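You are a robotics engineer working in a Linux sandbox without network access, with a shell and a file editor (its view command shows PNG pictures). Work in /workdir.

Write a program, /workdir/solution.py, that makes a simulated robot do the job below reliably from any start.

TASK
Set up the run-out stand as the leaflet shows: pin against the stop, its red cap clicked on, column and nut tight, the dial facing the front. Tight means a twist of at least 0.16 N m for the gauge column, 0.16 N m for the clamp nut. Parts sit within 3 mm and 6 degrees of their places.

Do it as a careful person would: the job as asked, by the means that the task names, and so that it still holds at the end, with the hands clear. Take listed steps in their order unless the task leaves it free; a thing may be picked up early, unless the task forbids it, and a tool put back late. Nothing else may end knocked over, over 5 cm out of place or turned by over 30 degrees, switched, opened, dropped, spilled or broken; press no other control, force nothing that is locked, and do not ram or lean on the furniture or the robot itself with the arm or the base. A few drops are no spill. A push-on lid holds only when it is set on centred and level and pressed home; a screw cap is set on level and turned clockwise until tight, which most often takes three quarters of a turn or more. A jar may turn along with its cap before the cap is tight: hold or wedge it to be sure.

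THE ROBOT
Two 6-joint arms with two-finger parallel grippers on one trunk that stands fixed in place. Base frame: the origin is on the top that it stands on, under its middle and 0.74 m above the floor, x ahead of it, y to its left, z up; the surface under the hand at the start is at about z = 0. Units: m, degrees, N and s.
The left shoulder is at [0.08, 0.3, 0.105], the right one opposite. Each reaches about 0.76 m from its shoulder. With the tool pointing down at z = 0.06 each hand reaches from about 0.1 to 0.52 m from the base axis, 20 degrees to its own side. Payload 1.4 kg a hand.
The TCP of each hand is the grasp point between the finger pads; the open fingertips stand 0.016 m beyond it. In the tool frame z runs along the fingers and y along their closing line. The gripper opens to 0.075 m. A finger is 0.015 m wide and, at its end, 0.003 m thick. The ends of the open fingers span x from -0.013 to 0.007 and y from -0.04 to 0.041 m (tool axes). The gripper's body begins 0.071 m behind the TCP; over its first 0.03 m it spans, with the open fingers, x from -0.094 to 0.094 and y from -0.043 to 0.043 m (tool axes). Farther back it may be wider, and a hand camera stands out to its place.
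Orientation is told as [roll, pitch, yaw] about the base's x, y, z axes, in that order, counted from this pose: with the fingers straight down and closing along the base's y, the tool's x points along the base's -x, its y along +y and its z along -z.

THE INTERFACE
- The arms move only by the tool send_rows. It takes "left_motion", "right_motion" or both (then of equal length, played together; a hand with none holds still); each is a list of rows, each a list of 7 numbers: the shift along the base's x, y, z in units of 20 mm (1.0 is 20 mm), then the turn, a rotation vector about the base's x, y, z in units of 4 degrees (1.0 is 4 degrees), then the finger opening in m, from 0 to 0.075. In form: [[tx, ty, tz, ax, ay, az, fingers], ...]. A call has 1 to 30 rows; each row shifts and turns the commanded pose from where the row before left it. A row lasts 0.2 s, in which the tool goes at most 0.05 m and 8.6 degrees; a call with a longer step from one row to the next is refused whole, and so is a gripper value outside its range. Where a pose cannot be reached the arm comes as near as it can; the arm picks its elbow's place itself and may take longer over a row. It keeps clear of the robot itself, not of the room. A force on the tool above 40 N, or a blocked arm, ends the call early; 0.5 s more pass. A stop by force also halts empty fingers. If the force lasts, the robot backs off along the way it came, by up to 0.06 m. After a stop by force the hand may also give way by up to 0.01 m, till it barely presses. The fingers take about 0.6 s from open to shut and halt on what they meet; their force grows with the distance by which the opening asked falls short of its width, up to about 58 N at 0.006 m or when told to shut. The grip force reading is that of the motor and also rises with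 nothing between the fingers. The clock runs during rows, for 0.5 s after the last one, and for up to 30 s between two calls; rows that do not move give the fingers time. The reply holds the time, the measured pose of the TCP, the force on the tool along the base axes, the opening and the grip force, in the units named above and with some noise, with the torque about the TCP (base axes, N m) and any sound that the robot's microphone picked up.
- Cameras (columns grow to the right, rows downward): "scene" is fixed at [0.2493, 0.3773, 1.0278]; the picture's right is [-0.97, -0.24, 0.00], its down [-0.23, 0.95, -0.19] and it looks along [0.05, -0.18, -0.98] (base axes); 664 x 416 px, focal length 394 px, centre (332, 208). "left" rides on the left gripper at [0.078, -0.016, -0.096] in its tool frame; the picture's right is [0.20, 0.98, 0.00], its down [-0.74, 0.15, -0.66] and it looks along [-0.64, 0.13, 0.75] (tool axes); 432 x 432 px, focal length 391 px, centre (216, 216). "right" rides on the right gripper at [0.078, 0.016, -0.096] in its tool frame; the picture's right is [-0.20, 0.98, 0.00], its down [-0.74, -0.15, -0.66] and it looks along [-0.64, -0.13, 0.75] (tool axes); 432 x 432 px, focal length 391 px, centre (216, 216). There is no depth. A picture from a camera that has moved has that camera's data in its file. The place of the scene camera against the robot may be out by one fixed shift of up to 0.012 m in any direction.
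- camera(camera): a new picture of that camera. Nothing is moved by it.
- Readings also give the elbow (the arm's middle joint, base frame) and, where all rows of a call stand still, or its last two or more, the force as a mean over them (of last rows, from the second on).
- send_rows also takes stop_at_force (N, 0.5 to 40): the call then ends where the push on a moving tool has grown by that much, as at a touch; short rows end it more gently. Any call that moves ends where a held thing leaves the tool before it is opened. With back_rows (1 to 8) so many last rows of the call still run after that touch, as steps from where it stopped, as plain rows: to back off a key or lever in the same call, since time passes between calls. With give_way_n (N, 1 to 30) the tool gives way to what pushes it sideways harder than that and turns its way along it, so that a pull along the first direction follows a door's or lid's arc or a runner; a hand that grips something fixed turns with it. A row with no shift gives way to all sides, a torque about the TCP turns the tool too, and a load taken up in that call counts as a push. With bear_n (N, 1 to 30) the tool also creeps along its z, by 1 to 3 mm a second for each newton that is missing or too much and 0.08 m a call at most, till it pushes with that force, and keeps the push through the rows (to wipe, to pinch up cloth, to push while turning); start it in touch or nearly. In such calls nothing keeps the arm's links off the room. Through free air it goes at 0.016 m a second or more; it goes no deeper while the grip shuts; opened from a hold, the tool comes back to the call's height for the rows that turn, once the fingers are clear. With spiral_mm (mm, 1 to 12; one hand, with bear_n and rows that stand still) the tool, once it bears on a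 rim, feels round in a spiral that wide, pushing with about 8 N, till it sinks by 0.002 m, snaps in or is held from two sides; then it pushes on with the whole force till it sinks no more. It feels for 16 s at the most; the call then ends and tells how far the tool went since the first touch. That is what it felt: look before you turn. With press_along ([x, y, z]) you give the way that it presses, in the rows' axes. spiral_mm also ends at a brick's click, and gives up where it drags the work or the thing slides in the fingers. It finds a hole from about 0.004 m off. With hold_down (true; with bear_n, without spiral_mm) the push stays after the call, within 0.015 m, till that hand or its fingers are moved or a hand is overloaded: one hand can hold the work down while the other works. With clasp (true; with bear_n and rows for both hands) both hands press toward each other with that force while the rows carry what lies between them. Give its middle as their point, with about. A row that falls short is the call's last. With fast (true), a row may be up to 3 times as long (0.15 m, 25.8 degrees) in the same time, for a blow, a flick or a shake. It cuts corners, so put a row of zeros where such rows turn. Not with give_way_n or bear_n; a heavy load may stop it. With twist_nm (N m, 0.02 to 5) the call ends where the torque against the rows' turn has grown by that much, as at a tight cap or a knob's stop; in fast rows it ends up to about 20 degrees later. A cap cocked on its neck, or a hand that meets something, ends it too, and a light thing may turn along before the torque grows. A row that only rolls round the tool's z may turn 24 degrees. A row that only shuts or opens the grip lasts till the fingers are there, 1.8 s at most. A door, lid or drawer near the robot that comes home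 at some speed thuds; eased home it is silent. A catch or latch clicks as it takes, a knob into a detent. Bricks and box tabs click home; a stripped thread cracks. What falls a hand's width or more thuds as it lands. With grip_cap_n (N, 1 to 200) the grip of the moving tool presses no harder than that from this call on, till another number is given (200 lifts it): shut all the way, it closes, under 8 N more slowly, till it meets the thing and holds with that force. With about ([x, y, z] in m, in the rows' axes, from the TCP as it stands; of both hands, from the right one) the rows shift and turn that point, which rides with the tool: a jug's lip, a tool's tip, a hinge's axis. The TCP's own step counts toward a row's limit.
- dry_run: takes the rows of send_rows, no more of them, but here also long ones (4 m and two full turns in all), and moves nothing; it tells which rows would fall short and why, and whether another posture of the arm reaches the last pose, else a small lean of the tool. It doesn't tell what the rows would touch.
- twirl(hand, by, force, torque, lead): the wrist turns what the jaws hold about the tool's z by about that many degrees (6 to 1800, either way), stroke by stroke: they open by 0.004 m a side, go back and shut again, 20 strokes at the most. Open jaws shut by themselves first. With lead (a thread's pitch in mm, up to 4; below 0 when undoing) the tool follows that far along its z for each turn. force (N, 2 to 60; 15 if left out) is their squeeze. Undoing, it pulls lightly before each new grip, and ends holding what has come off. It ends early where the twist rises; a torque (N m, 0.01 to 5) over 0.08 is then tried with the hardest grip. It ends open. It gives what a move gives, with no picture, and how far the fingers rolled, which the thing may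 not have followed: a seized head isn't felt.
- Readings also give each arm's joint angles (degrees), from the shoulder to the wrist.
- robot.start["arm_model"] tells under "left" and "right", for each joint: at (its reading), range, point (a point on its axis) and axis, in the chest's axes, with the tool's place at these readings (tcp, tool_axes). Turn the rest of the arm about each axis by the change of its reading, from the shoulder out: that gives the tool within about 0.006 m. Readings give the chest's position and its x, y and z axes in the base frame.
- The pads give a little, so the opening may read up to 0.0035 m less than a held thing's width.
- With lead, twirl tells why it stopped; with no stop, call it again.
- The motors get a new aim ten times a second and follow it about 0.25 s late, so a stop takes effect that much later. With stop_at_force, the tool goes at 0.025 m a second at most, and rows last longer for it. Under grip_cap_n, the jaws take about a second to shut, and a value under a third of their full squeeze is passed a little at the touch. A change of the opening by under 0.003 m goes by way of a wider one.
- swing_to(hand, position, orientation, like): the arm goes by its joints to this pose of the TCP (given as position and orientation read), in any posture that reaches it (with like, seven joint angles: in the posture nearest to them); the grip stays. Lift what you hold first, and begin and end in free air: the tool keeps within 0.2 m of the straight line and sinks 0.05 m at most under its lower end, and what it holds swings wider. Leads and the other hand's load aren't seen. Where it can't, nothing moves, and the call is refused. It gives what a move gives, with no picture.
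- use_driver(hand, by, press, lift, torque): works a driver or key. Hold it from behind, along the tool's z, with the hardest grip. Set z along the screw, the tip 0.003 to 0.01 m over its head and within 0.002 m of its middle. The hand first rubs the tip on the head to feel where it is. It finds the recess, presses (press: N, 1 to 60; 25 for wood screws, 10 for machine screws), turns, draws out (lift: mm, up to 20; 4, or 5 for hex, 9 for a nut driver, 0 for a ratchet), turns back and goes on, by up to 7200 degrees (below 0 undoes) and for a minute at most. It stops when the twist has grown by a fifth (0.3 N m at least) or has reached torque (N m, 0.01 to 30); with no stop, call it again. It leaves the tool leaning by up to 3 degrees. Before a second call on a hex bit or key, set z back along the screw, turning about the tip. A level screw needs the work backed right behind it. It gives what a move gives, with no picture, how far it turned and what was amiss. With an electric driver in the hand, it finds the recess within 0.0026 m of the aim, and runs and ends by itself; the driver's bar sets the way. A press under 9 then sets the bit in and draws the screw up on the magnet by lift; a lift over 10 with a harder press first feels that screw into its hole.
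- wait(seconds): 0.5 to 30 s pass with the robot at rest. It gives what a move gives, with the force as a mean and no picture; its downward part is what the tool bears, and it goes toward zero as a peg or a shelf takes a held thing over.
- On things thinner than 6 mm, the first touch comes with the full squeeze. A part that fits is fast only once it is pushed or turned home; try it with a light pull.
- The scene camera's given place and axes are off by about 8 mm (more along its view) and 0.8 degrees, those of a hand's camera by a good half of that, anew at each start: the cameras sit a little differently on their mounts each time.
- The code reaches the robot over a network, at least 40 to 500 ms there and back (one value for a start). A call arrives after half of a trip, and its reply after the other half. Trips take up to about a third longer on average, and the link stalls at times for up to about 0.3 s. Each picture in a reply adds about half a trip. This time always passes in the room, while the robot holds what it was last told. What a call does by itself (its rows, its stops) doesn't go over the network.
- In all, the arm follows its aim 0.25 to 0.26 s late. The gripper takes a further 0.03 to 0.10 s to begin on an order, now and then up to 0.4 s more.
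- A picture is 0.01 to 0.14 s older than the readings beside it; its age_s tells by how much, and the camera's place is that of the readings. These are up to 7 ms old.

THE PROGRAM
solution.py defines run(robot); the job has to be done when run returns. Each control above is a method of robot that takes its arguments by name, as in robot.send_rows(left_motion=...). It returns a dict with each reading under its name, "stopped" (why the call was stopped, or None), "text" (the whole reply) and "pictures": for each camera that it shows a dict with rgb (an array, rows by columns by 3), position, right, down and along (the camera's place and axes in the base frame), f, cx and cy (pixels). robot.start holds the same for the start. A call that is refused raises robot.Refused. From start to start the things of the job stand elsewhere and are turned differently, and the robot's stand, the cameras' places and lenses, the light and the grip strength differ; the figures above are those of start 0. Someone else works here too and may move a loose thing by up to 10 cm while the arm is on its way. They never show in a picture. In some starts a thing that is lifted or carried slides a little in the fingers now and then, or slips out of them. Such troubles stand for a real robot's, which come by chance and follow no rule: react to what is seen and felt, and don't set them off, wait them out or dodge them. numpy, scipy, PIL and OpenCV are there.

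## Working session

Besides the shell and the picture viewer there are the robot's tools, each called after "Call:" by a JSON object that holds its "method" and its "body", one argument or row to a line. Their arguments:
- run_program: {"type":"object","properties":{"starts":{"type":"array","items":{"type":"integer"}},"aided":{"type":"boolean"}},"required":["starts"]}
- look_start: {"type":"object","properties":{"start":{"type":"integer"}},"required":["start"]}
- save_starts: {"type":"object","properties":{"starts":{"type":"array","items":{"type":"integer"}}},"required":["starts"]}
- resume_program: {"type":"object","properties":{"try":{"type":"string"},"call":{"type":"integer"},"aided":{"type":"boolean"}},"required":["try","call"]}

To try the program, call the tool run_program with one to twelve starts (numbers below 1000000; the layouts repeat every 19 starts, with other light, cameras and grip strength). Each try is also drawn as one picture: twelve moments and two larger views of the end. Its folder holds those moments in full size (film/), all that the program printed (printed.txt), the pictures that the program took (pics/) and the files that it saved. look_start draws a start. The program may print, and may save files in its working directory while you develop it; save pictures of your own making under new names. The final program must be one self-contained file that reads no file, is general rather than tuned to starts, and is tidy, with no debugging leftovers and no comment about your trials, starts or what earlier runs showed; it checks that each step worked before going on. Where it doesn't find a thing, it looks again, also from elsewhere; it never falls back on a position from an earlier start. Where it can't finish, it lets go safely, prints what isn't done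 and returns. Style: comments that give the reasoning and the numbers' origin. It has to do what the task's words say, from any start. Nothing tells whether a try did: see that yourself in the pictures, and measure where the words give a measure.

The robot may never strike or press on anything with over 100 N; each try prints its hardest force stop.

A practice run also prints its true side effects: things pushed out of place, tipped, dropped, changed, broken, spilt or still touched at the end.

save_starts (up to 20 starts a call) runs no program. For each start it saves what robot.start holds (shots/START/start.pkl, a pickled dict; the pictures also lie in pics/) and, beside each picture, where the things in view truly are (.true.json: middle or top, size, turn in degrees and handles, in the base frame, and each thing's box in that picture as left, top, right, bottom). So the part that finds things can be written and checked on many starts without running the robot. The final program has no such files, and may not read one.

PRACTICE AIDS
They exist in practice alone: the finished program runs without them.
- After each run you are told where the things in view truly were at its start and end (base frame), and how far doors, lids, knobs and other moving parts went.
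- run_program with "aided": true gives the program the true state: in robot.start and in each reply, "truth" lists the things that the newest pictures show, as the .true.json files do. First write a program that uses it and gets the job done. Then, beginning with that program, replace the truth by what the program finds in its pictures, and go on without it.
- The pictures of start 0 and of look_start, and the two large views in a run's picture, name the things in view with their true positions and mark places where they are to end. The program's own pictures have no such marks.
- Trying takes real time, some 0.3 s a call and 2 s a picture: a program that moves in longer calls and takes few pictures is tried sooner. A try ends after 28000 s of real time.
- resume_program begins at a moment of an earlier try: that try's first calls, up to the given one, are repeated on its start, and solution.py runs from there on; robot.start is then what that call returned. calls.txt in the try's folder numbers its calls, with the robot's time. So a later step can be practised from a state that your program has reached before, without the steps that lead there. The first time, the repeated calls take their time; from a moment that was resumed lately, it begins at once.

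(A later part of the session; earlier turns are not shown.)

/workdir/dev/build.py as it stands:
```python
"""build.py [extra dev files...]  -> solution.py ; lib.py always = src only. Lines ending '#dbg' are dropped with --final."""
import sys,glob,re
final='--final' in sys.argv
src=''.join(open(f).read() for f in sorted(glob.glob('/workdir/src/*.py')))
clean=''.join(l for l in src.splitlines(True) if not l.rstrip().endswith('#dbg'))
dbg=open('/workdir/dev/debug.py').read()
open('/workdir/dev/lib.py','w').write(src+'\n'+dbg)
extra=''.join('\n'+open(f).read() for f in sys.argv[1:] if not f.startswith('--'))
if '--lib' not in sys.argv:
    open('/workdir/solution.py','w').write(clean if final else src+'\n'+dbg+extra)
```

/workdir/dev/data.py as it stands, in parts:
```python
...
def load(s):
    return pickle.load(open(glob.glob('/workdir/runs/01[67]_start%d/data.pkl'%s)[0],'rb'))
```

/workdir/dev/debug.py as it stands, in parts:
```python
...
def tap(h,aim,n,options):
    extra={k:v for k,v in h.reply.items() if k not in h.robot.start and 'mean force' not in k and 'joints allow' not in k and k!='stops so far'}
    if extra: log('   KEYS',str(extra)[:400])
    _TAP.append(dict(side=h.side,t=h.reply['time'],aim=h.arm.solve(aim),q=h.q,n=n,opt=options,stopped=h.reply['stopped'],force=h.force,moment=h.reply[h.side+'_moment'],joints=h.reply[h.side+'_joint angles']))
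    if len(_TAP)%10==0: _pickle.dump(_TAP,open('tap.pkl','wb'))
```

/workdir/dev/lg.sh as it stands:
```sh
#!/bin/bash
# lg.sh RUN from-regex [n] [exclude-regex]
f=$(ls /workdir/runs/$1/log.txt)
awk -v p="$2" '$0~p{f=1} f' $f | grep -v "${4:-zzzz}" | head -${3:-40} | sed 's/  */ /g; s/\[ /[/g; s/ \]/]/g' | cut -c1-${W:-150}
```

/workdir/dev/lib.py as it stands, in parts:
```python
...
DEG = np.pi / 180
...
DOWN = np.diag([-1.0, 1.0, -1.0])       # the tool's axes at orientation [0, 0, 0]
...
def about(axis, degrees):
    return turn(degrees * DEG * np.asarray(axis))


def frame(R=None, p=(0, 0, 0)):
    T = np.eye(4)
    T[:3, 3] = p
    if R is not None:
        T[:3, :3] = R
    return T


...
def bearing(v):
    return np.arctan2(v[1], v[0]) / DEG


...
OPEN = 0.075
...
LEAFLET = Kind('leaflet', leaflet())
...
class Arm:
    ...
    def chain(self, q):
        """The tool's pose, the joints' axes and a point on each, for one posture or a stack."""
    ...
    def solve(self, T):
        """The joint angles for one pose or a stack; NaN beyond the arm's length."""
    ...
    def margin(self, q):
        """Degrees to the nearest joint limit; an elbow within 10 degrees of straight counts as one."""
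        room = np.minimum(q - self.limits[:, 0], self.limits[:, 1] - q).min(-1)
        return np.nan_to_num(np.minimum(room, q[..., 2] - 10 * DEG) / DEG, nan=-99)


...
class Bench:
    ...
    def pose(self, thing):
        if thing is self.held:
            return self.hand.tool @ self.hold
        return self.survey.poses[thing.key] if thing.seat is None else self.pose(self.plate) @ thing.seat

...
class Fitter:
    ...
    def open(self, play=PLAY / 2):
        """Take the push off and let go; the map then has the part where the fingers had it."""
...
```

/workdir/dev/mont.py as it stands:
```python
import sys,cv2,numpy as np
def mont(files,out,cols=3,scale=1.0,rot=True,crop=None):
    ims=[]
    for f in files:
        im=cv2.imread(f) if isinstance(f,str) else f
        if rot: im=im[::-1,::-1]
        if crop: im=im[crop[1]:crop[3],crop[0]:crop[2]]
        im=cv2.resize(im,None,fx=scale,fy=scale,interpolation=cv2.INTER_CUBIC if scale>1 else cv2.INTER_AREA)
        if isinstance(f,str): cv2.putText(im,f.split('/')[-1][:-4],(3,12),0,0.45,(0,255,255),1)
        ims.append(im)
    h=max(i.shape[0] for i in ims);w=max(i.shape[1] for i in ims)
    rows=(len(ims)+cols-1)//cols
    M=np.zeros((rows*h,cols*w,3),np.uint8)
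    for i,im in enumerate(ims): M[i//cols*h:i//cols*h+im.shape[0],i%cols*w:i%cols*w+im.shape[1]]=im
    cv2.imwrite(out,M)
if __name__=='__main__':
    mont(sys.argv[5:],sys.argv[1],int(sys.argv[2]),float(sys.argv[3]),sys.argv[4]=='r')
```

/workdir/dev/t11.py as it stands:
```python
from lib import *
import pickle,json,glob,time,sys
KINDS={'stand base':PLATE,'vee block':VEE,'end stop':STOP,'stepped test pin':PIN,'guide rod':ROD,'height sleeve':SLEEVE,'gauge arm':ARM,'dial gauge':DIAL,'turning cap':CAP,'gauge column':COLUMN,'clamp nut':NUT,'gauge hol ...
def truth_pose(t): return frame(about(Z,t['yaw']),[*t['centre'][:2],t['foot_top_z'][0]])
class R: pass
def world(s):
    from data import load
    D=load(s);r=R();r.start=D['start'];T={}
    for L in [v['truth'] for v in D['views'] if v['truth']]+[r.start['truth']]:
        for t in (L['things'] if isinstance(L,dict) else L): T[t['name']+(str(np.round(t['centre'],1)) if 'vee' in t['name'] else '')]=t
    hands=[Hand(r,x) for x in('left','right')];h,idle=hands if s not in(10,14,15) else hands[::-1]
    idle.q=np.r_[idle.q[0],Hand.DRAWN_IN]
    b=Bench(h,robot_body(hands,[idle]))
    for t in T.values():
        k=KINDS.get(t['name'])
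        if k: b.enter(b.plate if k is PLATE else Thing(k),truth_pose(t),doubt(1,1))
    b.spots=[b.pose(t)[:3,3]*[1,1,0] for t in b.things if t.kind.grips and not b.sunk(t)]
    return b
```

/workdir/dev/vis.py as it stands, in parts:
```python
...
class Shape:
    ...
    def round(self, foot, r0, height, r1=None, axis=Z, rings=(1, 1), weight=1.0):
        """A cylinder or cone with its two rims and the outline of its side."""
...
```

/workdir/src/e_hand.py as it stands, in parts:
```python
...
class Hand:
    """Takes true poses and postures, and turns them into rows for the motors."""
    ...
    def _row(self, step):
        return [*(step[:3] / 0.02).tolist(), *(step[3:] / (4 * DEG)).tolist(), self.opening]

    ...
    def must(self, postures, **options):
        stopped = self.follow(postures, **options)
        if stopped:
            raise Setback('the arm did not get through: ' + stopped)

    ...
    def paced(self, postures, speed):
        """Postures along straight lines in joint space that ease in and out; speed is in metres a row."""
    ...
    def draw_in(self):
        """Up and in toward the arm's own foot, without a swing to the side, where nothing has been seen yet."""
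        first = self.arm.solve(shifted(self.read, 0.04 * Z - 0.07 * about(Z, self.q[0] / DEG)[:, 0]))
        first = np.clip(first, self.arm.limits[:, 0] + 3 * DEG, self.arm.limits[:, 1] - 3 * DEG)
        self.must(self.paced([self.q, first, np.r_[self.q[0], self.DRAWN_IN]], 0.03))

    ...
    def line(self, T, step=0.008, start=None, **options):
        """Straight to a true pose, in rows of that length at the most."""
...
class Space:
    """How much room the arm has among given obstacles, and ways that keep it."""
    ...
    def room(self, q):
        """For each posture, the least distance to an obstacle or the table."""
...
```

```bash
cd /workdir && dev/lg.sh 018_start5 'STEP 4 ' 62 'KEYS\|slide level\|no route\|route refused\|plate score'
```

```text
[593] STEP 4 red cap t=351
[593] plan red cap direct 9.3 84
[598] via 12.0 [252.9 136.1 23.8] [0. 0. 0.]
[611] pick red cap [-6.9 0. 16.8] [180. 50. 180.] [-48. 16. 98. 65. 52. 87.]
[612] sight red cap score 0.36 len 82 [-3.73 3.09 0.91 0.06 0.06 -0.14] 80
[612] STEP 4 red cap the red cap is not where it was t=366
[625] choose red cap 13 [0.74, 0.73] [176.4 -33.9 16.6] [180. 0. 180.]
[625] sight red cap score 0.80 len 99 [0.78 2.66 2.13 -0.4 -0.03 1.75] 81
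[625] plan red cap direct inf 84
[631] via 16.1 [244.6 136. 41.9] [-0. 90. 0.]
[639] pick red cap [5.8 0. -0.9] [0. -40. 0.] [-73. -11. 124. 28. -4. -6.]
[640] sight red cap score 0.65 len 99 [-0.03 0.53 -1.81 1.1 -0.38 2.97] 82
[646] gripped 0.0344 56.5 [-0.8 0.56 1.51 -0.13 0.19 -0.24]
[648] hold score 0.68 len 71 [4.45 -0.12 -4.43 -0.36 -5.22 0.34] 0.0344 83
[649] STEP 4 red cap the arm cannot bring the red cap to its place t=399
[665] hold score 0.69 len 73 [0.15 0.02 0.03 0.14 0.04 -0.1] 0.0344 84
[680] plan red cap direct 7.1 0
[688] pick red cap [-8.9 0. 9.4] [0. 80. 0.] [-4. 29. 58. 76. -1. -65.]
[689] sight red cap score 0.67 len 82 [-5.51 -0.75 2.14 0.32 6.13 0.3] 85
[698] gripped 0.0344 56.0 [1.54 -0.44 -1.33 0.06 0.25 -0.24]
[701] hold score 0.80 len 84 [-0.26 0.25 -7.05 -0.48 -10.33 -1.71] 0.0344 86
[721] hold score 0.79 len 86 [0.9 -0.06 -1.14 0. -0.96 0.18] 0.0339 87
[721] miss [8.19 4.19 0.9 0.17 -0.42 0.12]
[725] hold score 0.78 len 80 [-0.01 -0.06 -0.12 0. -0.35 0.12] 0.0339 89
[726] miss [0.46 0.4 1.07 0.4 -0.13 0.29]
[757] hold score 0.79 len 76 [-0.05 -0.01 -0.05 -0. -0.13 0.07] 0.0339 91
[762] hold score 0.78 len 79 [0.06 0. 0.05 0. 0.2 0.03] 0.0339 92
[763] miss [1.8 1.04 0.49 -0.18 0.42 -0.21]
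[768] hold score 0.78 len 80 [0.21 0.05 -0.48 -0.01 -0. 0.35] 0.034 94
[768] miss [-1.12 -0.59 -0.76 0.13 0.47 0.29]
[789] hold score 0.77 len 76 [-0.04 -0.05 -0.11 0. -0.26 0.04] 0.034 96
[848] STOP [-7.1 -5.2 0.2] 0.034
[848] spiral 0, 0.0, 114.8, 85.8, 90.4, -0.6]
right_elbow: [-0.0304, -0.317, 0.3454]
left joints allow a turn about the tool's z of: [10.0, -240.0]
the left tool went since the first touch: [0.001, 0.0002, 0.0018]
chest position: [-0.0, -0.0, 0.105]
chest axes: [[1.0, 0.0, 0.0], [0.0, 1.0, 0.0], [0.0, 0.0, 1.0]]
[885] hold score 0.76 len 79 [-0.25 0.01 0.06 0. 1.71 0.18] 0.034 97
[885] miss [-4.03 0.3 1.22 -1.71 3.58 1.31]
[898] hold score 0.78 len 80 [-0.11 0.02 0.2 -0. 0.3 -0.03] 0.034 99
[898] miss [-2.95 0.16 -0.57 -0.06 0.82 1.09]
[908] hold score 0.76 len 79 [-0.08 -0. 0.09 0. -0.07 0.04] 0.034 101
[908] miss [-1.68 -1.48 0.67 -0.36 0.49 1.06]
[915] hold score 0.78 len 80 [0.04 -0.01 -0.04 0. 0.07 -0.1] 0.034 103
[915] miss [-1.73 -0.69 0.69 -0.54 0.5 0.92]
[922] hold score 0.78 len 79 [0.07 0. -0.15 0. -0.11 0.08] 0.034 105
[923] miss [-2.07 -0.28 -0.78 -0.1 0.7 0.99]
[949] hold score 0.77 len 73 [-0.12 -0.05 0.08 0.01 -0.1 0.03] 0.034 107
[955] hold score 0.77 len 79 [0.06 0.08 0.01 -0.01 0.16 -0.15] 0.034 108
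[955] miss [-2.62 1.53 -0.36 -0.58 1.28 1.61]
[969] hold score 0.77 len 80 [0.02 -0.04 0. 0.01 0.09 0.12] 0.034 110
[969] miss [-2.52 -0.81 -0.8 -0.53 1.11 0.89]
[984] hold score 0.78 len 80 [0. -0.01 -0.02 0. -0.02 0.05] 0.034 112
[984] miss [-2.4 -0.94 -0.91 -0.31 0.76 0.62]
[1001] hold score 0.79 len 79 [-0.01 -0. 0.01 -0. -0.03 -0.01] 0.034 114
[1001] miss [-1.97 -1.46 -0.04 -0.19 0.41 0.45]
[1015] hold score 0.78 len 79 [0.06 0.02 -0.13 -0. -0.07 -0.08] 0.034 116
[1015] miss [-3.19 0.75 -1.52 -0.15 0.76 1.27]
[1047] hold score 0.77 len 73 [-0.04 -0.06 0.03 0.01 -0.01 0.18] 0.034 118
[1104] STOP [-7.4 -5. -0.2] 0.034
[1104] spiral 0, 0.0, 114.8, 85.9, 90.4, -0.6]
```

```bash
cd /workdir && python dev/mont.py tmp/m.png 3 0.55 n runs/018_start5/d080* runs/018_start5/d081* runs/018_start5/d086* runs/018_start14/d069* runs/018_start14/d074* runs/018_start14/d075*
```

```text
(no output)
```

View /workdir/tmp/m.png

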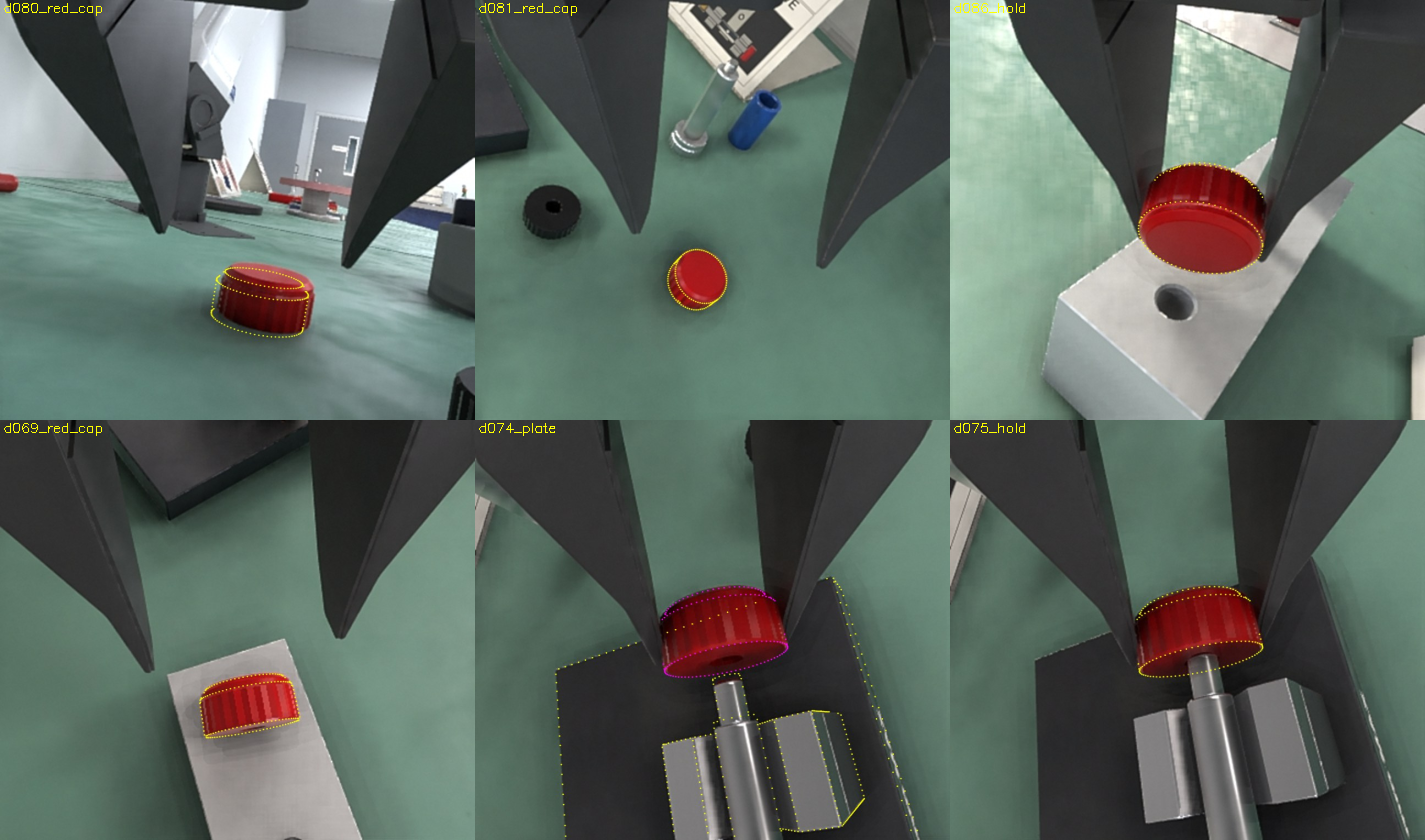

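```bash
cd /workdir/dev && cat > t22.py <<'E'
from t11 import *
for run in ('018_start1','018_start9','018_start14','018_start5'):
    b=world(int(run.split('start')[1]));arm=b.hand.arm
    T=[t for t in pickle.load(open('/workdir/runs/%s/tap.pkl'%run,'rb')) if t['side']==b.hand.side and not t['stopped']]
    D=[];Tau=[];F=[]
    for t in T:
        tool,ax,pt=arm.chain(t['q']);J=np.c_[np.cross(ax,tool[:3,3]-pt),ax]
        d=t['aim']-t['q']
        if np.isfinite(d).all(): D.append(d/DEG);Tau.append(-J@np.r_[t['force'],t['moment']]);F.append(np.linalg.norm(t['force']))
    D,Tau=np.array(D),np.array(Tau);print(run,len(D))
    for j in range(6):
        A=np.c_[D[:,j],np.ones(len(D))];w=np.ones(len(D))
        for _ in range(5):
            c=np.linalg.lstsq(A*w[:,None],Tau[:,j]*w,rcond=None)[0];r=Tau[:,j]-A@c;w=1/np.sqrt(1+(r/(2*np.median(abs(r))))**2)
        print('  j',j+1,'K Nm/deg %.3f (%.1f Nm/rad) off %.2f  res %.3f  range'%(c[0],c[0]/DEG,c[1],np.median(abs(r))),np.percentile(D[:,j],[1,50,99]).round(2))
E
python t22.py
```

```text
018_start1 778
  j 1 K Nm/deg 0.008 (0.5 Nm/rad) off 0.01  res 0.119  range [-0.66  0.08  0.91]
  j 2 K Nm/deg 0.057 (3.2 Nm/rad) off -0.00  res 0.195  range [-0.7   0.03  0.82]
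  j 3 K Nm/deg 0.285 (16.4 Nm/rad) off 0.12  res 0.362  range [-1.25 -0.24  0.62]
  j 4 K Nm/deg 0.057 (3.3 Nm/rad) off 0.02  res 0.176  range [-2.04 -0.13  1.74]
  j 5 K Nm/deg 0.034 (1.9 Nm/rad) off -0.01  res 0.073  range [-1.38  0.1   1.26]
  j 6 K Nm/deg 0.008 (0.4 Nm/rad) off -0.00  res 0.031  range [-1.51  0.38  3.54]
018_start9 427
  j 1 K Nm/deg 0.009 (0.5 Nm/rad) off 0.02  res 0.120  range [-0.34  0.03  0.83]
  j 2 K Nm/deg 0.240 (13.8 Nm/rad) off -0.03  res 0.197  range [-0.42  0.07  0.77]
  j 3 K Nm/deg 0.140 (8.0 Nm/rad) off 0.03  res 0.354  range [-0.84  0.11  0.88]
  j 4 K Nm/deg 0.011 (0.7 Nm/rad) off 0.04  res 0.188  range [-2.05 -0.39  1.05]
  j 5 K Nm/deg 0.087 (5.0 Nm/rad) off -0.02  res 0.072  range [-1.42  0.04  1.02]
  j 6 K Nm/deg 0.001 (0.0 Nm/rad) off 0.00  res 0.028  range [-1.36  0.47  3.32]
018_start14 339
  j 1 K Nm/deg 0.009 (0.5 Nm/rad) off 0.02  res 0.161  range [-0.6   0.    4.64]
  j 2 K Nm/deg -0.006 (-0.3 Nm/rad) off -0.01  res 0.232  range [-1.42 -0.08  3.16]
  j 3 K Nm/deg 0.005 (0.3 Nm/rad) off 0.05  res 0.424  range [-2.22 -0.08  1.13]
  j 4 K Nm/deg 0.042 (2.4 Nm/rad) off 0.11  res 0.234  range [-6.58 -0.37  3.96]
  j 5 K Nm/deg 0.024 (1.4 Nm/rad) off -0.02  res 0.083  range [-1.58  0.04  1.94]
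  j 6 K Nm/deg 0.006 (0.3 Nm/rad) off 0.00  res 0.027  range [-1.9   0.06  2.38]
018_start5 498
  j 1 K Nm/deg 0.001 (0.0 Nm/rad) off 0.03  res 0.121  range [-5.54 -0.05  3.3 ]
  j 2 K Nm/deg -0.001 (-0.0 Nm/rad) off -0.01  res 0.161  range [-5.83  0.08  0.86]
  j 3 K Nm/deg 0.012 (0.7 Nm/rad) off -0.06  res 0.334  range [-0.98 -0.1  15.72]
  j 4 K Nm/deg -0.004 (-0.3 Nm/rad) off -0.04  res 0.191  range [-8.71 -0.28  1.62]
  j 5 K Nm/deg 0.078 (4.5 Nm/rad) off -0.02  res 0.101  range [-4.99  0.09  6.45]
  j 6 K Nm/deg 0.000 (0.0 Nm/rad) off 0.01  res 0.031  range [-8.51  0.01  2.6 ]
```

```bash
cd /workdir/dev && cat > t22.py <<'E'
from t11 import *
D=[];Tau=[]
for run in ('018_start1','018_start9','018_start14','018_start5'):
    b=world(int(run.split('start')[1]));arm=b.hand.arm
    T=[t for t in pickle.load(open('/workdir/runs/%s/tap.pkl'%run,'rb')) if t['side']==b.hand.side]
    last=-99
    for i,t in enumerate(T):
        if t['stopped'] or t['opt']: last=i
        tool,ax,pt=arm.chain(t['q']);J=np.c_[np.cross(ax,tool[:3,3]-pt),ax]
        d=t['aim']-t['q']
        if np.isfinite(d).all() and np.linalg.norm(t['force'])>7 and i-last>25: D.append(d/DEG);Tau.append(-J@np.r_[t['force'],t['moment']])
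D,Tau=np.array(D),np.array(Tau);print(len(D))
im=np.full((600,900,3),255,np.uint8)
for j in range(6):
    x,y=D[:,j],Tau[:,j];sx,sy=abs(x).max(),abs(y).max();ox,oy=150+300*(j%3),150+300*(j//3)
    cv2.line(im,(ox-140,oy),(ox+140,oy),(0,0,0));cv2.line(im,(ox,oy-140),(ox,oy+140),(0,0,0))
    for a,c in zip(x,y): cv2.circle(im,(int(ox+140*a/sx),int(oy-140*c/sy)),2,(255,0,0),-1)
    cv2.putText(im,'j%d %.1fdeg %.1fNm'%(j+1,sx,sy),(ox-140,oy-130),0,.45,(0,0,255))
cv2.imwrite('/workdir/tmp/k.png',im)
E
python t22.py
```

```text
162
```

View /workdir/tmp/k.png

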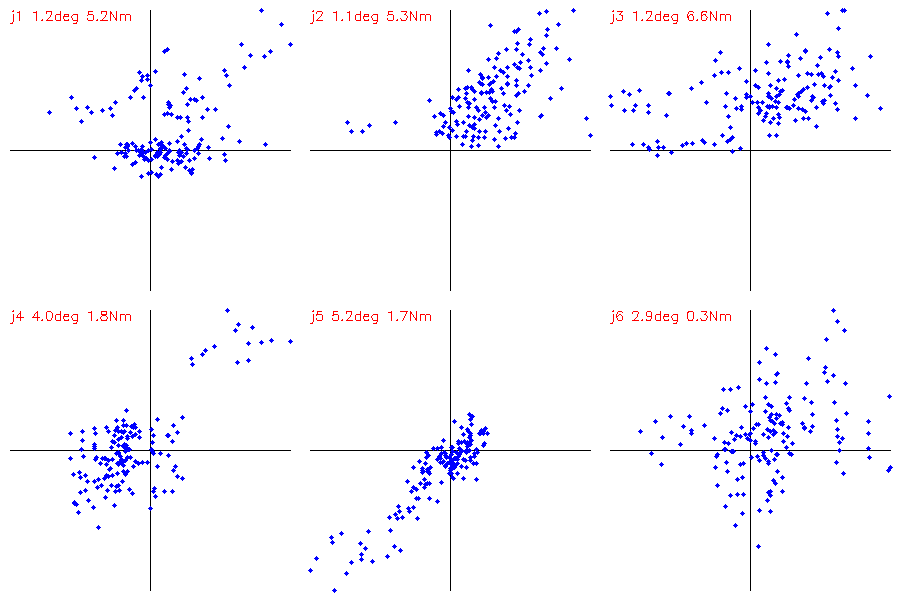

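```bash
cd /workdir/dev && cat > t22.py <<'E'
from t11 import *
D=[];Tau=[]
for run in ('018_start1','018_start9','018_start14','018_start5'):
    b=world(int(run.split('start')[1]));arm=b.hand.arm
    T=[t for t in pickle.load(open('/workdir/runs/%s/tap.pkl'%run,'rb')) if t['side']==b.hand.side]
    def dt(t):
        tool,ax,pt=arm.chain(t['q']);J=np.c_[np.cross(ax,tool[:3,3]-pt),ax]
        return t['aim']-t['q'],-J@np.r_[t['force'],t['moment']]
    for i in range(3,len(T)):
        S=T[i-3:i+1]
        if any(t['stopped'] or t['opt'] or t['n']>2 for t in S): continue
        if np.linalg.norm(S[-1]['force'])-np.linalg.norm(S[0]['force'])<6: continue
        a,c=dt(S[0]),dt(S[-1])
        if np.isfinite(a[0]+c[0]).all(): D.append(c[0]-a[0]);Tau.append(c[1]-a[1])
D,Tau=np.array(D),np.array(Tau);print(len(D))
for j in range(6):
    m=abs(Tau[:,j])>np.percentile(abs(Tau[:,j]),75)
    print(j+1,np.percentile(Tau[m,j]/D[m,j],[25,50,75]).round(0),np.median(abs(Tau[m,j])))
E
python t22.py; cd ..; grep -B9 "heard': 'snap" runs/018_start1/log.txt | sed 's/  */ /g' | cut -c1-150; grep -B14 "STEP 4 red cap the" runs/018_start9/log.txt | sed 's/  */ /g' | cut -c1-150 | grep -v "plate sc"
```

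```text
80
1 [158. 227. 342.] 1.5318400000000008
2 [439. 529. 787.] 3.681546819342437
3 [398. 440. 566.] 3.980437666629343
4 [-81.  32.  47.] 0.5455472761630799
5 [16. 22. 41.] 0.43447598723515063
6 [13. 19. 70.] 0.13037814519959823
[ 749] miss [-0.21 -1.25 0.33 0.03 0.31 -0.37]
[ 754] slide level 13.8 short 13.7 [-0.5 0.4 0.2] [-0.39 -0. 0.45] [-0.3 0.3 0.2]
[ 756] slide level 11.8 short 12.4 [-0.2 0.2 -0.1] [-0.31 -0.07 0.44] [-1. -1.7 -0.4]
[ 759] slide level 9.8 short 10.1 [ 0.1 -0.1 0.5] [-0.25 -0.15 0.41] [-0.4 -1.9 1.7]
[ 761] slide level 7.8 short 8.0 [ 0.4 -0.3 0.6] [-0.28 0.01 0.32] [-0.3 -1.2 0.1]
[ 763] slide level 5.8 short 6.5 [ 0.3 -0.3 0.8] [-0.04 0.07 0.22] [-0.8 -1.4 -0.9]
[ 766] slide level 0.8 short 0.2 [-0.1 0.1 0.4] [-0.18 0.01 0.17] [-1.7 -1.6 1.1]
[ 768] slide level -1.2 short -0.6 [ 0.2 -0.2 0.7] [ 0.16 0.03 -0.03] [-4.1 -2.5 0.6]
[ 771] slide level -3.2 short -2.0 [-0.1 0.1 0.2] [ 0.68 -0.24 -0.17] [-9.6 -5.7 3.5]
[ 773] KEYS {'heard': 'snap'}
[ 662] slide level 1.9 short 6.0 [ 0. -0. -0.] [ 0.71 -0.07 0.28] [-11.5 -10.2 9.9]
[ 664] slide level -0.1 short 5.3 [ 0.1 -0.1 0. ] [ 0.83 -0.05 0.24] [-14.5 -11.5 9.6]
[ 666] slide level -2.1 short 3.5 [ 0.2 -0.1 -0.7] [ 1.39 -0. 0.19] [-14.3 -10.7 11.5]
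[ 669] slide level -4.1 short -1.6 [ 0.1 -0. 0.2] [0.47 0.09 0.24] [-6.1 -4.8 5.4]
[ 672] slide level -6.1 short -2.8 [ 0.1 -0.1 0.3] [0.66 0.07 0.2 ] [-8.8 -7.9 6.9]
[ 674] slide level -8.1 short -3.6 [-0. 0. 0.1] [1.07 0.02 0.13] [-14.4 -10.5 10.5]
[ 677] slide level -10.1 short -4.0 [-0.1 0. -0. ] [ 1.27 -0. 0.29] [-15.8 -12.1 13.3]
[ 679] slide level -11.0 short -4.8 [-0. -0. -0.2] [ 1.31 -0.11 0.13] [-20. -13.6 14.7]
[ 686] seat red cap score 0.88 len 77 [-0.48 -0.07 3.16 0.9 -0.81 0.01] 81
[ 691] seat red cap score 0.83 len 72 [ 0.37 -0.08 2.93 2.5 -2.73 0.03] 83
[ 696] seat red cap score 0.85 len 98 [ 1.15 0.08 2.59 0.94 -0.42 -0.09] 85
[ 696] STEP 4 red cap the red cap does not sit right t=458
```

```bash
cd /workdir && dev/lg.sh 018_start9 'STEP 8 ' 140 'route refused' | head -24; grep -c "route refused" runs/018_start9/log.txt; grep -h -i -o "left hand[^']*'[^']*'[^']*'" runs/0*/log.txt | sed 's/[0-9]\+/N/g' | sort | uniq -c | sort -rn | head -5 | cut -c1-250; grep -n "STEP 8" runs/018_start9/log.txt | head -1; tail -2 runs/018_start9/calls.txt; grep -n "dry_run" runs/018_start9/calls.txt | awk '{print $1,$2}' | tail -130 | head -3
```

```text
[1314] STEP 8 gauge arm t=821
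[1314] plan gauge arm direct inf 108
[1315] via inf [284.7 467. 0.] [0. 0. 0.]
[1316] STEP 8 gauge arm the arm cannot get at the gauge arm t=821
[1317] plan gauge arm direct inf 108
[1317] via inf [284.7 467. 0.] [0. 0. 0.]
[1319] STEP 8 gauge arm the arm cannot get at the gauge arm t=821
[1319] plan gauge arm direct inf 108
[1320] via inf [284.7 467. 0.] [0. 0. 0.]
[1321] STEP 8 gauge arm the arm cannot get at the gauge arm t=821
[1321] plan gauge arm direct inf 108
[1322] via inf [284.7 467. 0.] [0. 0. 0.]
[1323] STEP 8 gauge arm the arm cannot get at the gauge arm t=821
[1324] plan gauge arm direct inf 108
[1324] via inf [284.7 467. 0.] [0. 0. 0.]
[1326] STEP 8 gauge arm the arm cannot get at the gauge arm t=821
[1326] plan gauge arm direct inf 108
[1326] via inf [284.7 467. 0.] [0. 0. 0.]
[1328] STEP 8 gauge arm the arm cannot get at the gauge arm t=821
[1328] plan gauge arm direct inf 108
[1329] via inf [284.7 467. 0.] [0. 0. 0.]
[1330] STEP 8 gauge arm the arm cannot get at the gauge arm t=821
[1330] plan gauge arm direct inf 108
[1331] via inf [284.7 467. 0.] [0. 0. 0.]
0
      9 left hand)': 'the torque grew by the amount asked; the commanded pose is now the measured one'
      4 left hand)': 'the force on the tool passed its limit at N N (the readings are from after the stop); the commanded pose is now the measured one'
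      2 left hand)': 'the held thing left the tool; the commanded pose is now the measured one'
      1 left hand out of reach, approached as far as the arm can': 'row N (row N: joint N at its end (N is at the shoulder); short by N.N m and N.N degrees)'
341:[1314] STEP 8 gauge arm  t=821
608 834.5 s send_rows
609 834.7 s camera
10:10 22.2
13:13 25.0
16:16 28.0
```

```bash
cd /workdir && grep -A3 "choose gauge arm\|errors" runs/018_start9/log.txt | sed 's/  */ /g' | cut -c1-150 | head -8; ls runs/018_start9/*gauge_arm*; python dev/mont.py tmp/m.png 2 0.7 n runs/018_start9/*gauge_arm* runs/018_start1/d164*
```

```text
[ 135] choose gauge arm 11 [0.55, 0.55, 0.53, 0.53] None
[ 146] choose vee block 11 [0.64, 0.6] [400.3 419. 0. ] [ 0. 0. 109.1]
[ 146] sight vee block score 0.71 len 80 [ 0.21 0.17 -0.02 -0.02 -0.17 0.72] 14
[ 159] choose vee block 11 [0.6, 0.59, 0.43] [241.4 381.8 0. ] [ 0. 0. 40.9]
--
[ 208] choose gauge arm 11 [0.55, 0.55, 0.53, 0.46] None
[ 208] choose test pin 2 [0.72] [503.9 250.4 7.7] [ -0.5 0.1 -132.4]
[ 208] sight test pin score 0.79 len 88 [-1.4 -3.75 -0.76 -0.15 0.1 1.73] 20
runs/018_start9/d026_gauge_arm.jpg
runs/018_start9/d027_gauge_arm.jpg
```

View /workdir/tmp/m.png

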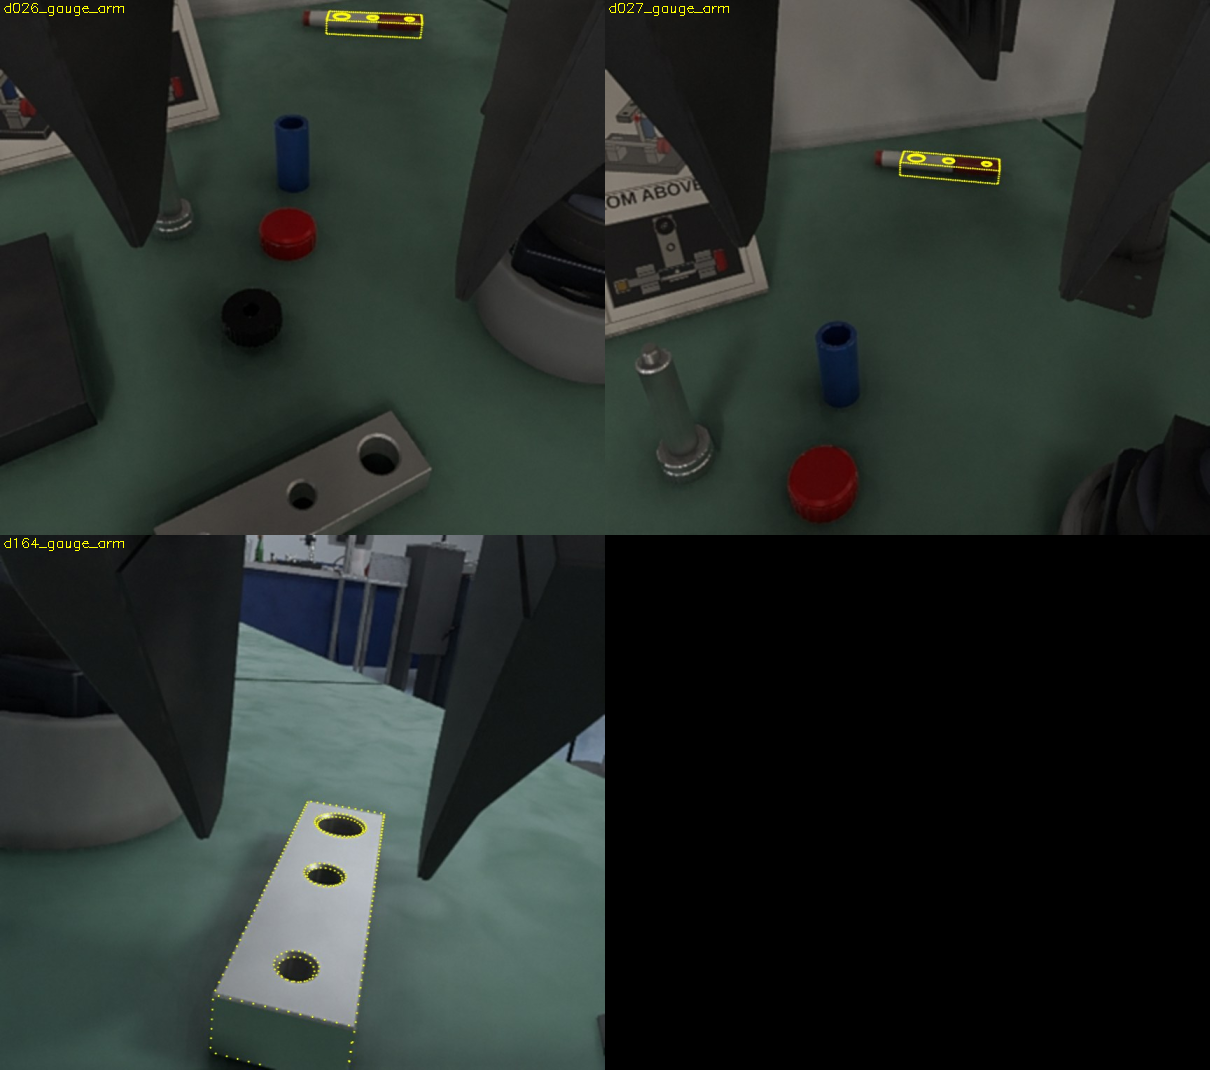

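```bash
cd /workdir && dev/lg.sh 018_start14 'does not go into' 16 'no route'; cd dev; cat > t23.py <<'E'
from t11 import *
rs=[]
for s in range(19):
    b=world(s);f=b.hand.arm.foot;h=bearing(b.pose(b.plate)[:3,3]-f)
    for t in b.things:
        if t.kind is not LEAFLET:
            d=(b.pose(t)[:3,3]-f)[:2];rs.append((np.linalg.norm(d),(bearing(d)-h+180)%360-180,s,t.kind.name))
rs.sort();print([(round(r,2),round(a),s,n) for r,a,s,n in rs[:8]+rs[-6:]]);print(min(r[1] for r in rs),max(r[1] for r in rs),f)
E
python t23.py
```

```text
[891] STEP 4 red cap the red cap does not go into its place t=492
[895] route refused
[896] route refused
[897] route refused
[897] route refused
[907] hold score 0.78 len 80 [-0.6 -0.06 0.63 -0.01 1.67 0.1] 0.0346 105
[914] slide level 5.9 short 9.4 [-12.7 -0.5 0.] [-1.94 -0.8 2.47] [0.6 0.3 -0.7]
[918] plan red cap direct 1.2 0
[921] pick red cap [-8.9 0. 12.6] [180. 80. 180.] [-64. 19. 83. 88. -8. 28.]
[921] sight red cap score 0.33 len 95 [0.93 -6.07 0.22 4.33 -0.93 -0.09] 106
[921] STEP 4 red cap the red cap is not where it was t=510
[929] choose red cap 11 [0.78, 0.62] [213. -506.5 18.] [86.8 90. 0.]
[929] sight red cap score 0.85 len 99 [-0.4 0.74 1.18 -0.13 -0.42 0.08] 107
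[929] plan red cap direct 1.1 0
[935] pick red cap [-8.9 0. 12.6] [180. 80. 180.] [-65. 18. 85. 88. -7. 24.]
[936] sight red cap score 0.83 len 95 [-1.07 -0.74 -1.93 -0.38 -0.06 -0.01] 108
[(np.float64(0.12), -40, 18, 'gauge arm'), (np.float64(0.13), -30, 12, 'gauge arm'), (np.float64(0.13), -31, 6, 'clamp nut'), (np.float64(0.14), -34, 2, 'gauge arm'), (np.float64(0.14), -61, 9, 'gauge arm'), (np.float64(0.14), 48, 10, 'vee block'), (np.float64(0.14), -41, 13, 'gauge arm'), (np.float64(0.16), -59, 7, 'gauge arm'), (np.float64(0.56), 23, 5, 'dial gauge'), (np.float64(0.57), -27, 15, 'height sleeve'), (np.float64(0.57), 26, 17, 'dial gauge'), (np.float64(0.58), 31, 2, 'dial gauge'), (np.float64(0.59), -16, 10, 'height sleeve'), (np.float64(0.59), 26, 18, 'dial gauge')]
-82.33054947301646 80.8230447868774 [0.06 0.3  0.  ]
```

```bash
cd /workdir && cat > dev/x6.py <<'E'
def run(robot):
    hands=[Hand(robot,s) for s in('left','right')]
    for k in hands: k.draw_in()
    h=hands[0];h.must(h.paced([h.q,np.r_[-60*DEG,h.DRAWN_IN]],0.03));rng=np.random.default_rng(0);out=[]
    while len(out)<700:
        r,a=rng.uniform(0.08,0.36),rng.uniform(-135,-30)
        R=about(Z,a+rng.uniform(-180,180))@about(Y,rng.uniform(-55,40))@about(X,rng.normal(0,8))@DOWN
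        T=frame(R,h.arm.foot+r*about(Z,a)[:,0]+rng.uniform(0.01,0.14)*Z);q=h.arm.solve(T)
        if h.arm.margin(q)<3: continue
        P=np.linspace(h.q,q,9)[1:];aims=h.arm.chain(P)[0]
        rows=[h._row(s) for s in map(difference,[h.aim,*aims],aims)]
        try: t=robot.dry_run(left_motion=rows)['text']
        except robot.Refused as e: t='REF '+str(e)
        out.append((P,t))
    _pickle.dump(out,open('dry.pkl','wb'))
E
python dev/build.py dev/x6.py
```

```text
(no output)
```

Call:
{"method": "run_program", "body": {
  "starts": [1],
  "aided": true
}}

```text
start 1: the program ran to its end; ended at 56 s after 703 calls; force stops 0; side effects: none; picture: runs/019_start1/film.png
truly, at the start (base frame, m): stand base middle [0.304, 0.226, 0.016], turned -132.0 degrees; vee block middle [0.438, 0.302, 0.02], turned -143.0 degrees; vee block middle [0.29, 0.451, 0.02], turned -84.0 degrees; end stop middle [0.417, 0.392, 0.031], turned -128.0 degrees; stepped test pin middle [0.523, 0.309, 0.083], turned -135.0 degrees; guide rod middle [0.561, 0.347, 0.065], turned -135.0 degrees; height sleeve middle [0.241, -0.025, 0.025], turned -153.0 degrees; gauge arm middle [0.031, 0.122, 0.008], turned 100.0 degrees; dial gauge middle [0.611, 0.396, 0.061], turned -123.0 degrees; turning cap middle [0.116, 0.044, 0.009], turned -108.0 degrees; gauge column middle [0.311, 0.04, 0.045], turned -113.0 degrees; clamp nut middle [0.164, 0.109, 0.01], turned -122.0 degrees; marker pen middle [0.262, -0.346, 0.009], turned -165.0 degrees; leaflet middle [0.509, -0.039, 0.133], turned -130.0 degrees
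truly, at the end (base frame, m): stand base middle [0.304, 0.226, 0.016], turned -132.0 degrees; vee block middle [0.438, 0.302, 0.02], turned -143.0 degrees; vee block middle [0.29, 0.451, 0.02], turned -84.0 degrees; end stop middle [0.417, 0.392, 0.031], turned -128.0 degrees; stepped test pin middle [0.523, 0.309, 0.083], turned -135.0 degrees; guide rod middle [0.561, 0.347, 0.065], turned -135.0 degrees; height sleeve middle [0.241, -0.025, 0.025], turned -153.0 degrees; gauge arm middle [0.031, 0.122, 0.008], turned 100.0 degrees; dial gauge middle [0.611, 0.396, 0.061], turned -123.0 degrees; gauge column middle [0.311, 0.04, 0.045], turned -113.0 degrees; marker pen middle [0.262, -0.346, 0.009], turned -165.0 degrees; worn wheel middle [-0.12, -0.474, 0.007], turned -135.0 degrees; leaflet middle [0.509, -0.039, 0.133], turned -130.0 degrees
```

```bash
cd /workdir/dev && cat > t24.py <<'E'
from t11 import *
import re,collections
out=pickle.load(open('/workdir/runs/019_start1/dry.pkl','rb'))
C=collections.Counter(re.sub(r'[0-9.]+','N',t)[:170] for _,t in out)
for t,n in C.most_common(7): print(n,repr(t))
print([t for _,t in out if 'short' in t][1])
b=world(1);b.things=[b.plate];sp=Space(b.hand,b.body,OPEN);b.survey.errors*=0
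Q=np.array([P[-1] for P,_ in out]);bad=np.array(['row 8' in t for _,t in out]);room=sp.room(Q)
print(bad.sum(),'bad with room>8mm',(bad&(room>.008)).sum(),'good with no room',(~bad&(room<0)).sum())
tool,ax,J=b.hand.arm.chain(Q)
for i in np.nonzero(bad&(room>.004))[0][:14]: print((tool[i,:3,3]*1000).round(),(J[i,4]*1000).round(),((tool[i]@b.hand.nominal)[:3,3]*1000).round(),round(room[i]*1000),re.findall(r'row 8:[^;]*;[^)]*',out[i][1])[:1])
E
python t24.py
```

```text
381 'every row is in reach'
53 "left hand would fall short: row N, N, N (row N: the arm would meet the robot's body; short by N m and N degrees; no clear posture reaches the last pose from here)"
38 "left hand would fall short: row N (row N: the arm would meet the robot's body; short by N m and N degrees; no clear posture reaches the last pose from here; it does with "
35 "left hand would fall short: row N, N (row N: the arm would meet the robot's body; short by N m and N degrees; no clear posture reaches the last pose from here; it does wi"
28 "left hand would fall short: row N, N, N, N (row N: the arm would meet the robot's body; short by N m and N degrees; no clear posture reaches the last pose from here)"
27 "left hand would fall short: row N, N, N, N (row N: the arm would meet the robot's body; short by N m and N degrees; another posture of the arm reaches the last pose)"
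24 "left hand would fall short: row N, N, N (row N: the arm would meet the robot's body; short by N m and N degrees; no clear posture reaches the last pose from here; it does"
left hand would fall short: row 6, 7, 8 (row 6: the arm would meet the robot's body; short by 0.027 m and 11.0 degrees; no clear posture reaches the last pose from here)
50 bad with room>8mm 9 good with no room 251
[188. 196.  48.] [ 83. 136. 170.] [198. 219. 171.] 27 ["row 8: the arm would meet the robot's body; short by 0.007 m and 7.0 degrees; no clear posture reaches the last pose from here; it does with the tool turned by [11.0, 6.0, 8.0] degrees about the base axes"]
[ 58. 189.  52.] [ 82. 141. 216.] [124. 252. 138.] 8 ["row 8: the arm would meet the robot's body; short by 0.014 m and 7.0 degrees; no clear posture reaches the last pose from here; it does with the tool turned by [18.0, 23.0, -4.0] degrees about the base axes"]
[ 58. 207.  60.] [143. 110. 173.] [ 17. 176. 174.] 9 ["row 8: the arm would meet the robot's body; short by 0.013 m and 6.0 degrees; no clear posture reaches the last pose from here; it does with the tool turned by [12.0, -6.0, -8.0] degrees about the base axes"]
[105. 208.  78.] [ 23. 135. 210.] [124. 233. 200.] 11 ["row 8: the arm would meet the robot's body; short by 0.01 m and 14.0 degrees; no clear posture reaches the last pose from here"]
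[ 28. 166.  70.] [-57. 220. 209.] [ 59. 142. 189.] 13 ["row 8: the arm would meet the robot's body; short by 0.007 m and 6.0 degrees; no clear posture reaches the last pose from here; it does with the tool turned by [10.0, -10.0, 5.0] degrees about the base axes"]
[ 99. 159.  63.] [ 59. 143. 229.] [-10. 118. 108.] 27 ["row 8: the arm would meet the robot's body; short by 0.008 m and 7.0 degrees; no clear posture reaches the last pose from here; it does with the tool turned by [14.0, 24.0, 11.0] degrees about the base axes"]
[ 17. 172.  49.] [ -1. 204. 217.] [-34. 275.  99.] 15 ["row 8: the arm would meet the robot's body; short by 0.019 m and 4.0 degrees; no clear posture reaches the last pose from here"]
[ 47. 196. 108.] [149. 164. 243.] [ 15. 207. 229.] 15 ["row 8: the arm would meet the robot's body; short by 0.009 m and 5.0 degrees; no clear posture reaches the last pose from here; it does with the tool turned by [6.0, 14.0, -1.0] degrees about the base axes"]
[ 49. 200.  82.] [165. 128. 187.] [ 38. 188. 207.] 16 ["row 8: the arm would meet the robot's body; short by 0.005 m and 3.0 degrees; no clear posture reaches the last pose from here; it does with the tool turned by [8.0, 13.0, 0.0] degrees about the base axes"]
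[ 77. 176.  65.] [116. 181. 233.] [  8. 127. 158.] 13 ["row 8: the arm would meet the robot's body; short by 0.006 m and 5.0 degrees; no clear posture reaches the last pose from here; it does with the tool turned by [14.0, 5.0, 1.0] degrees about the base axes"]
```

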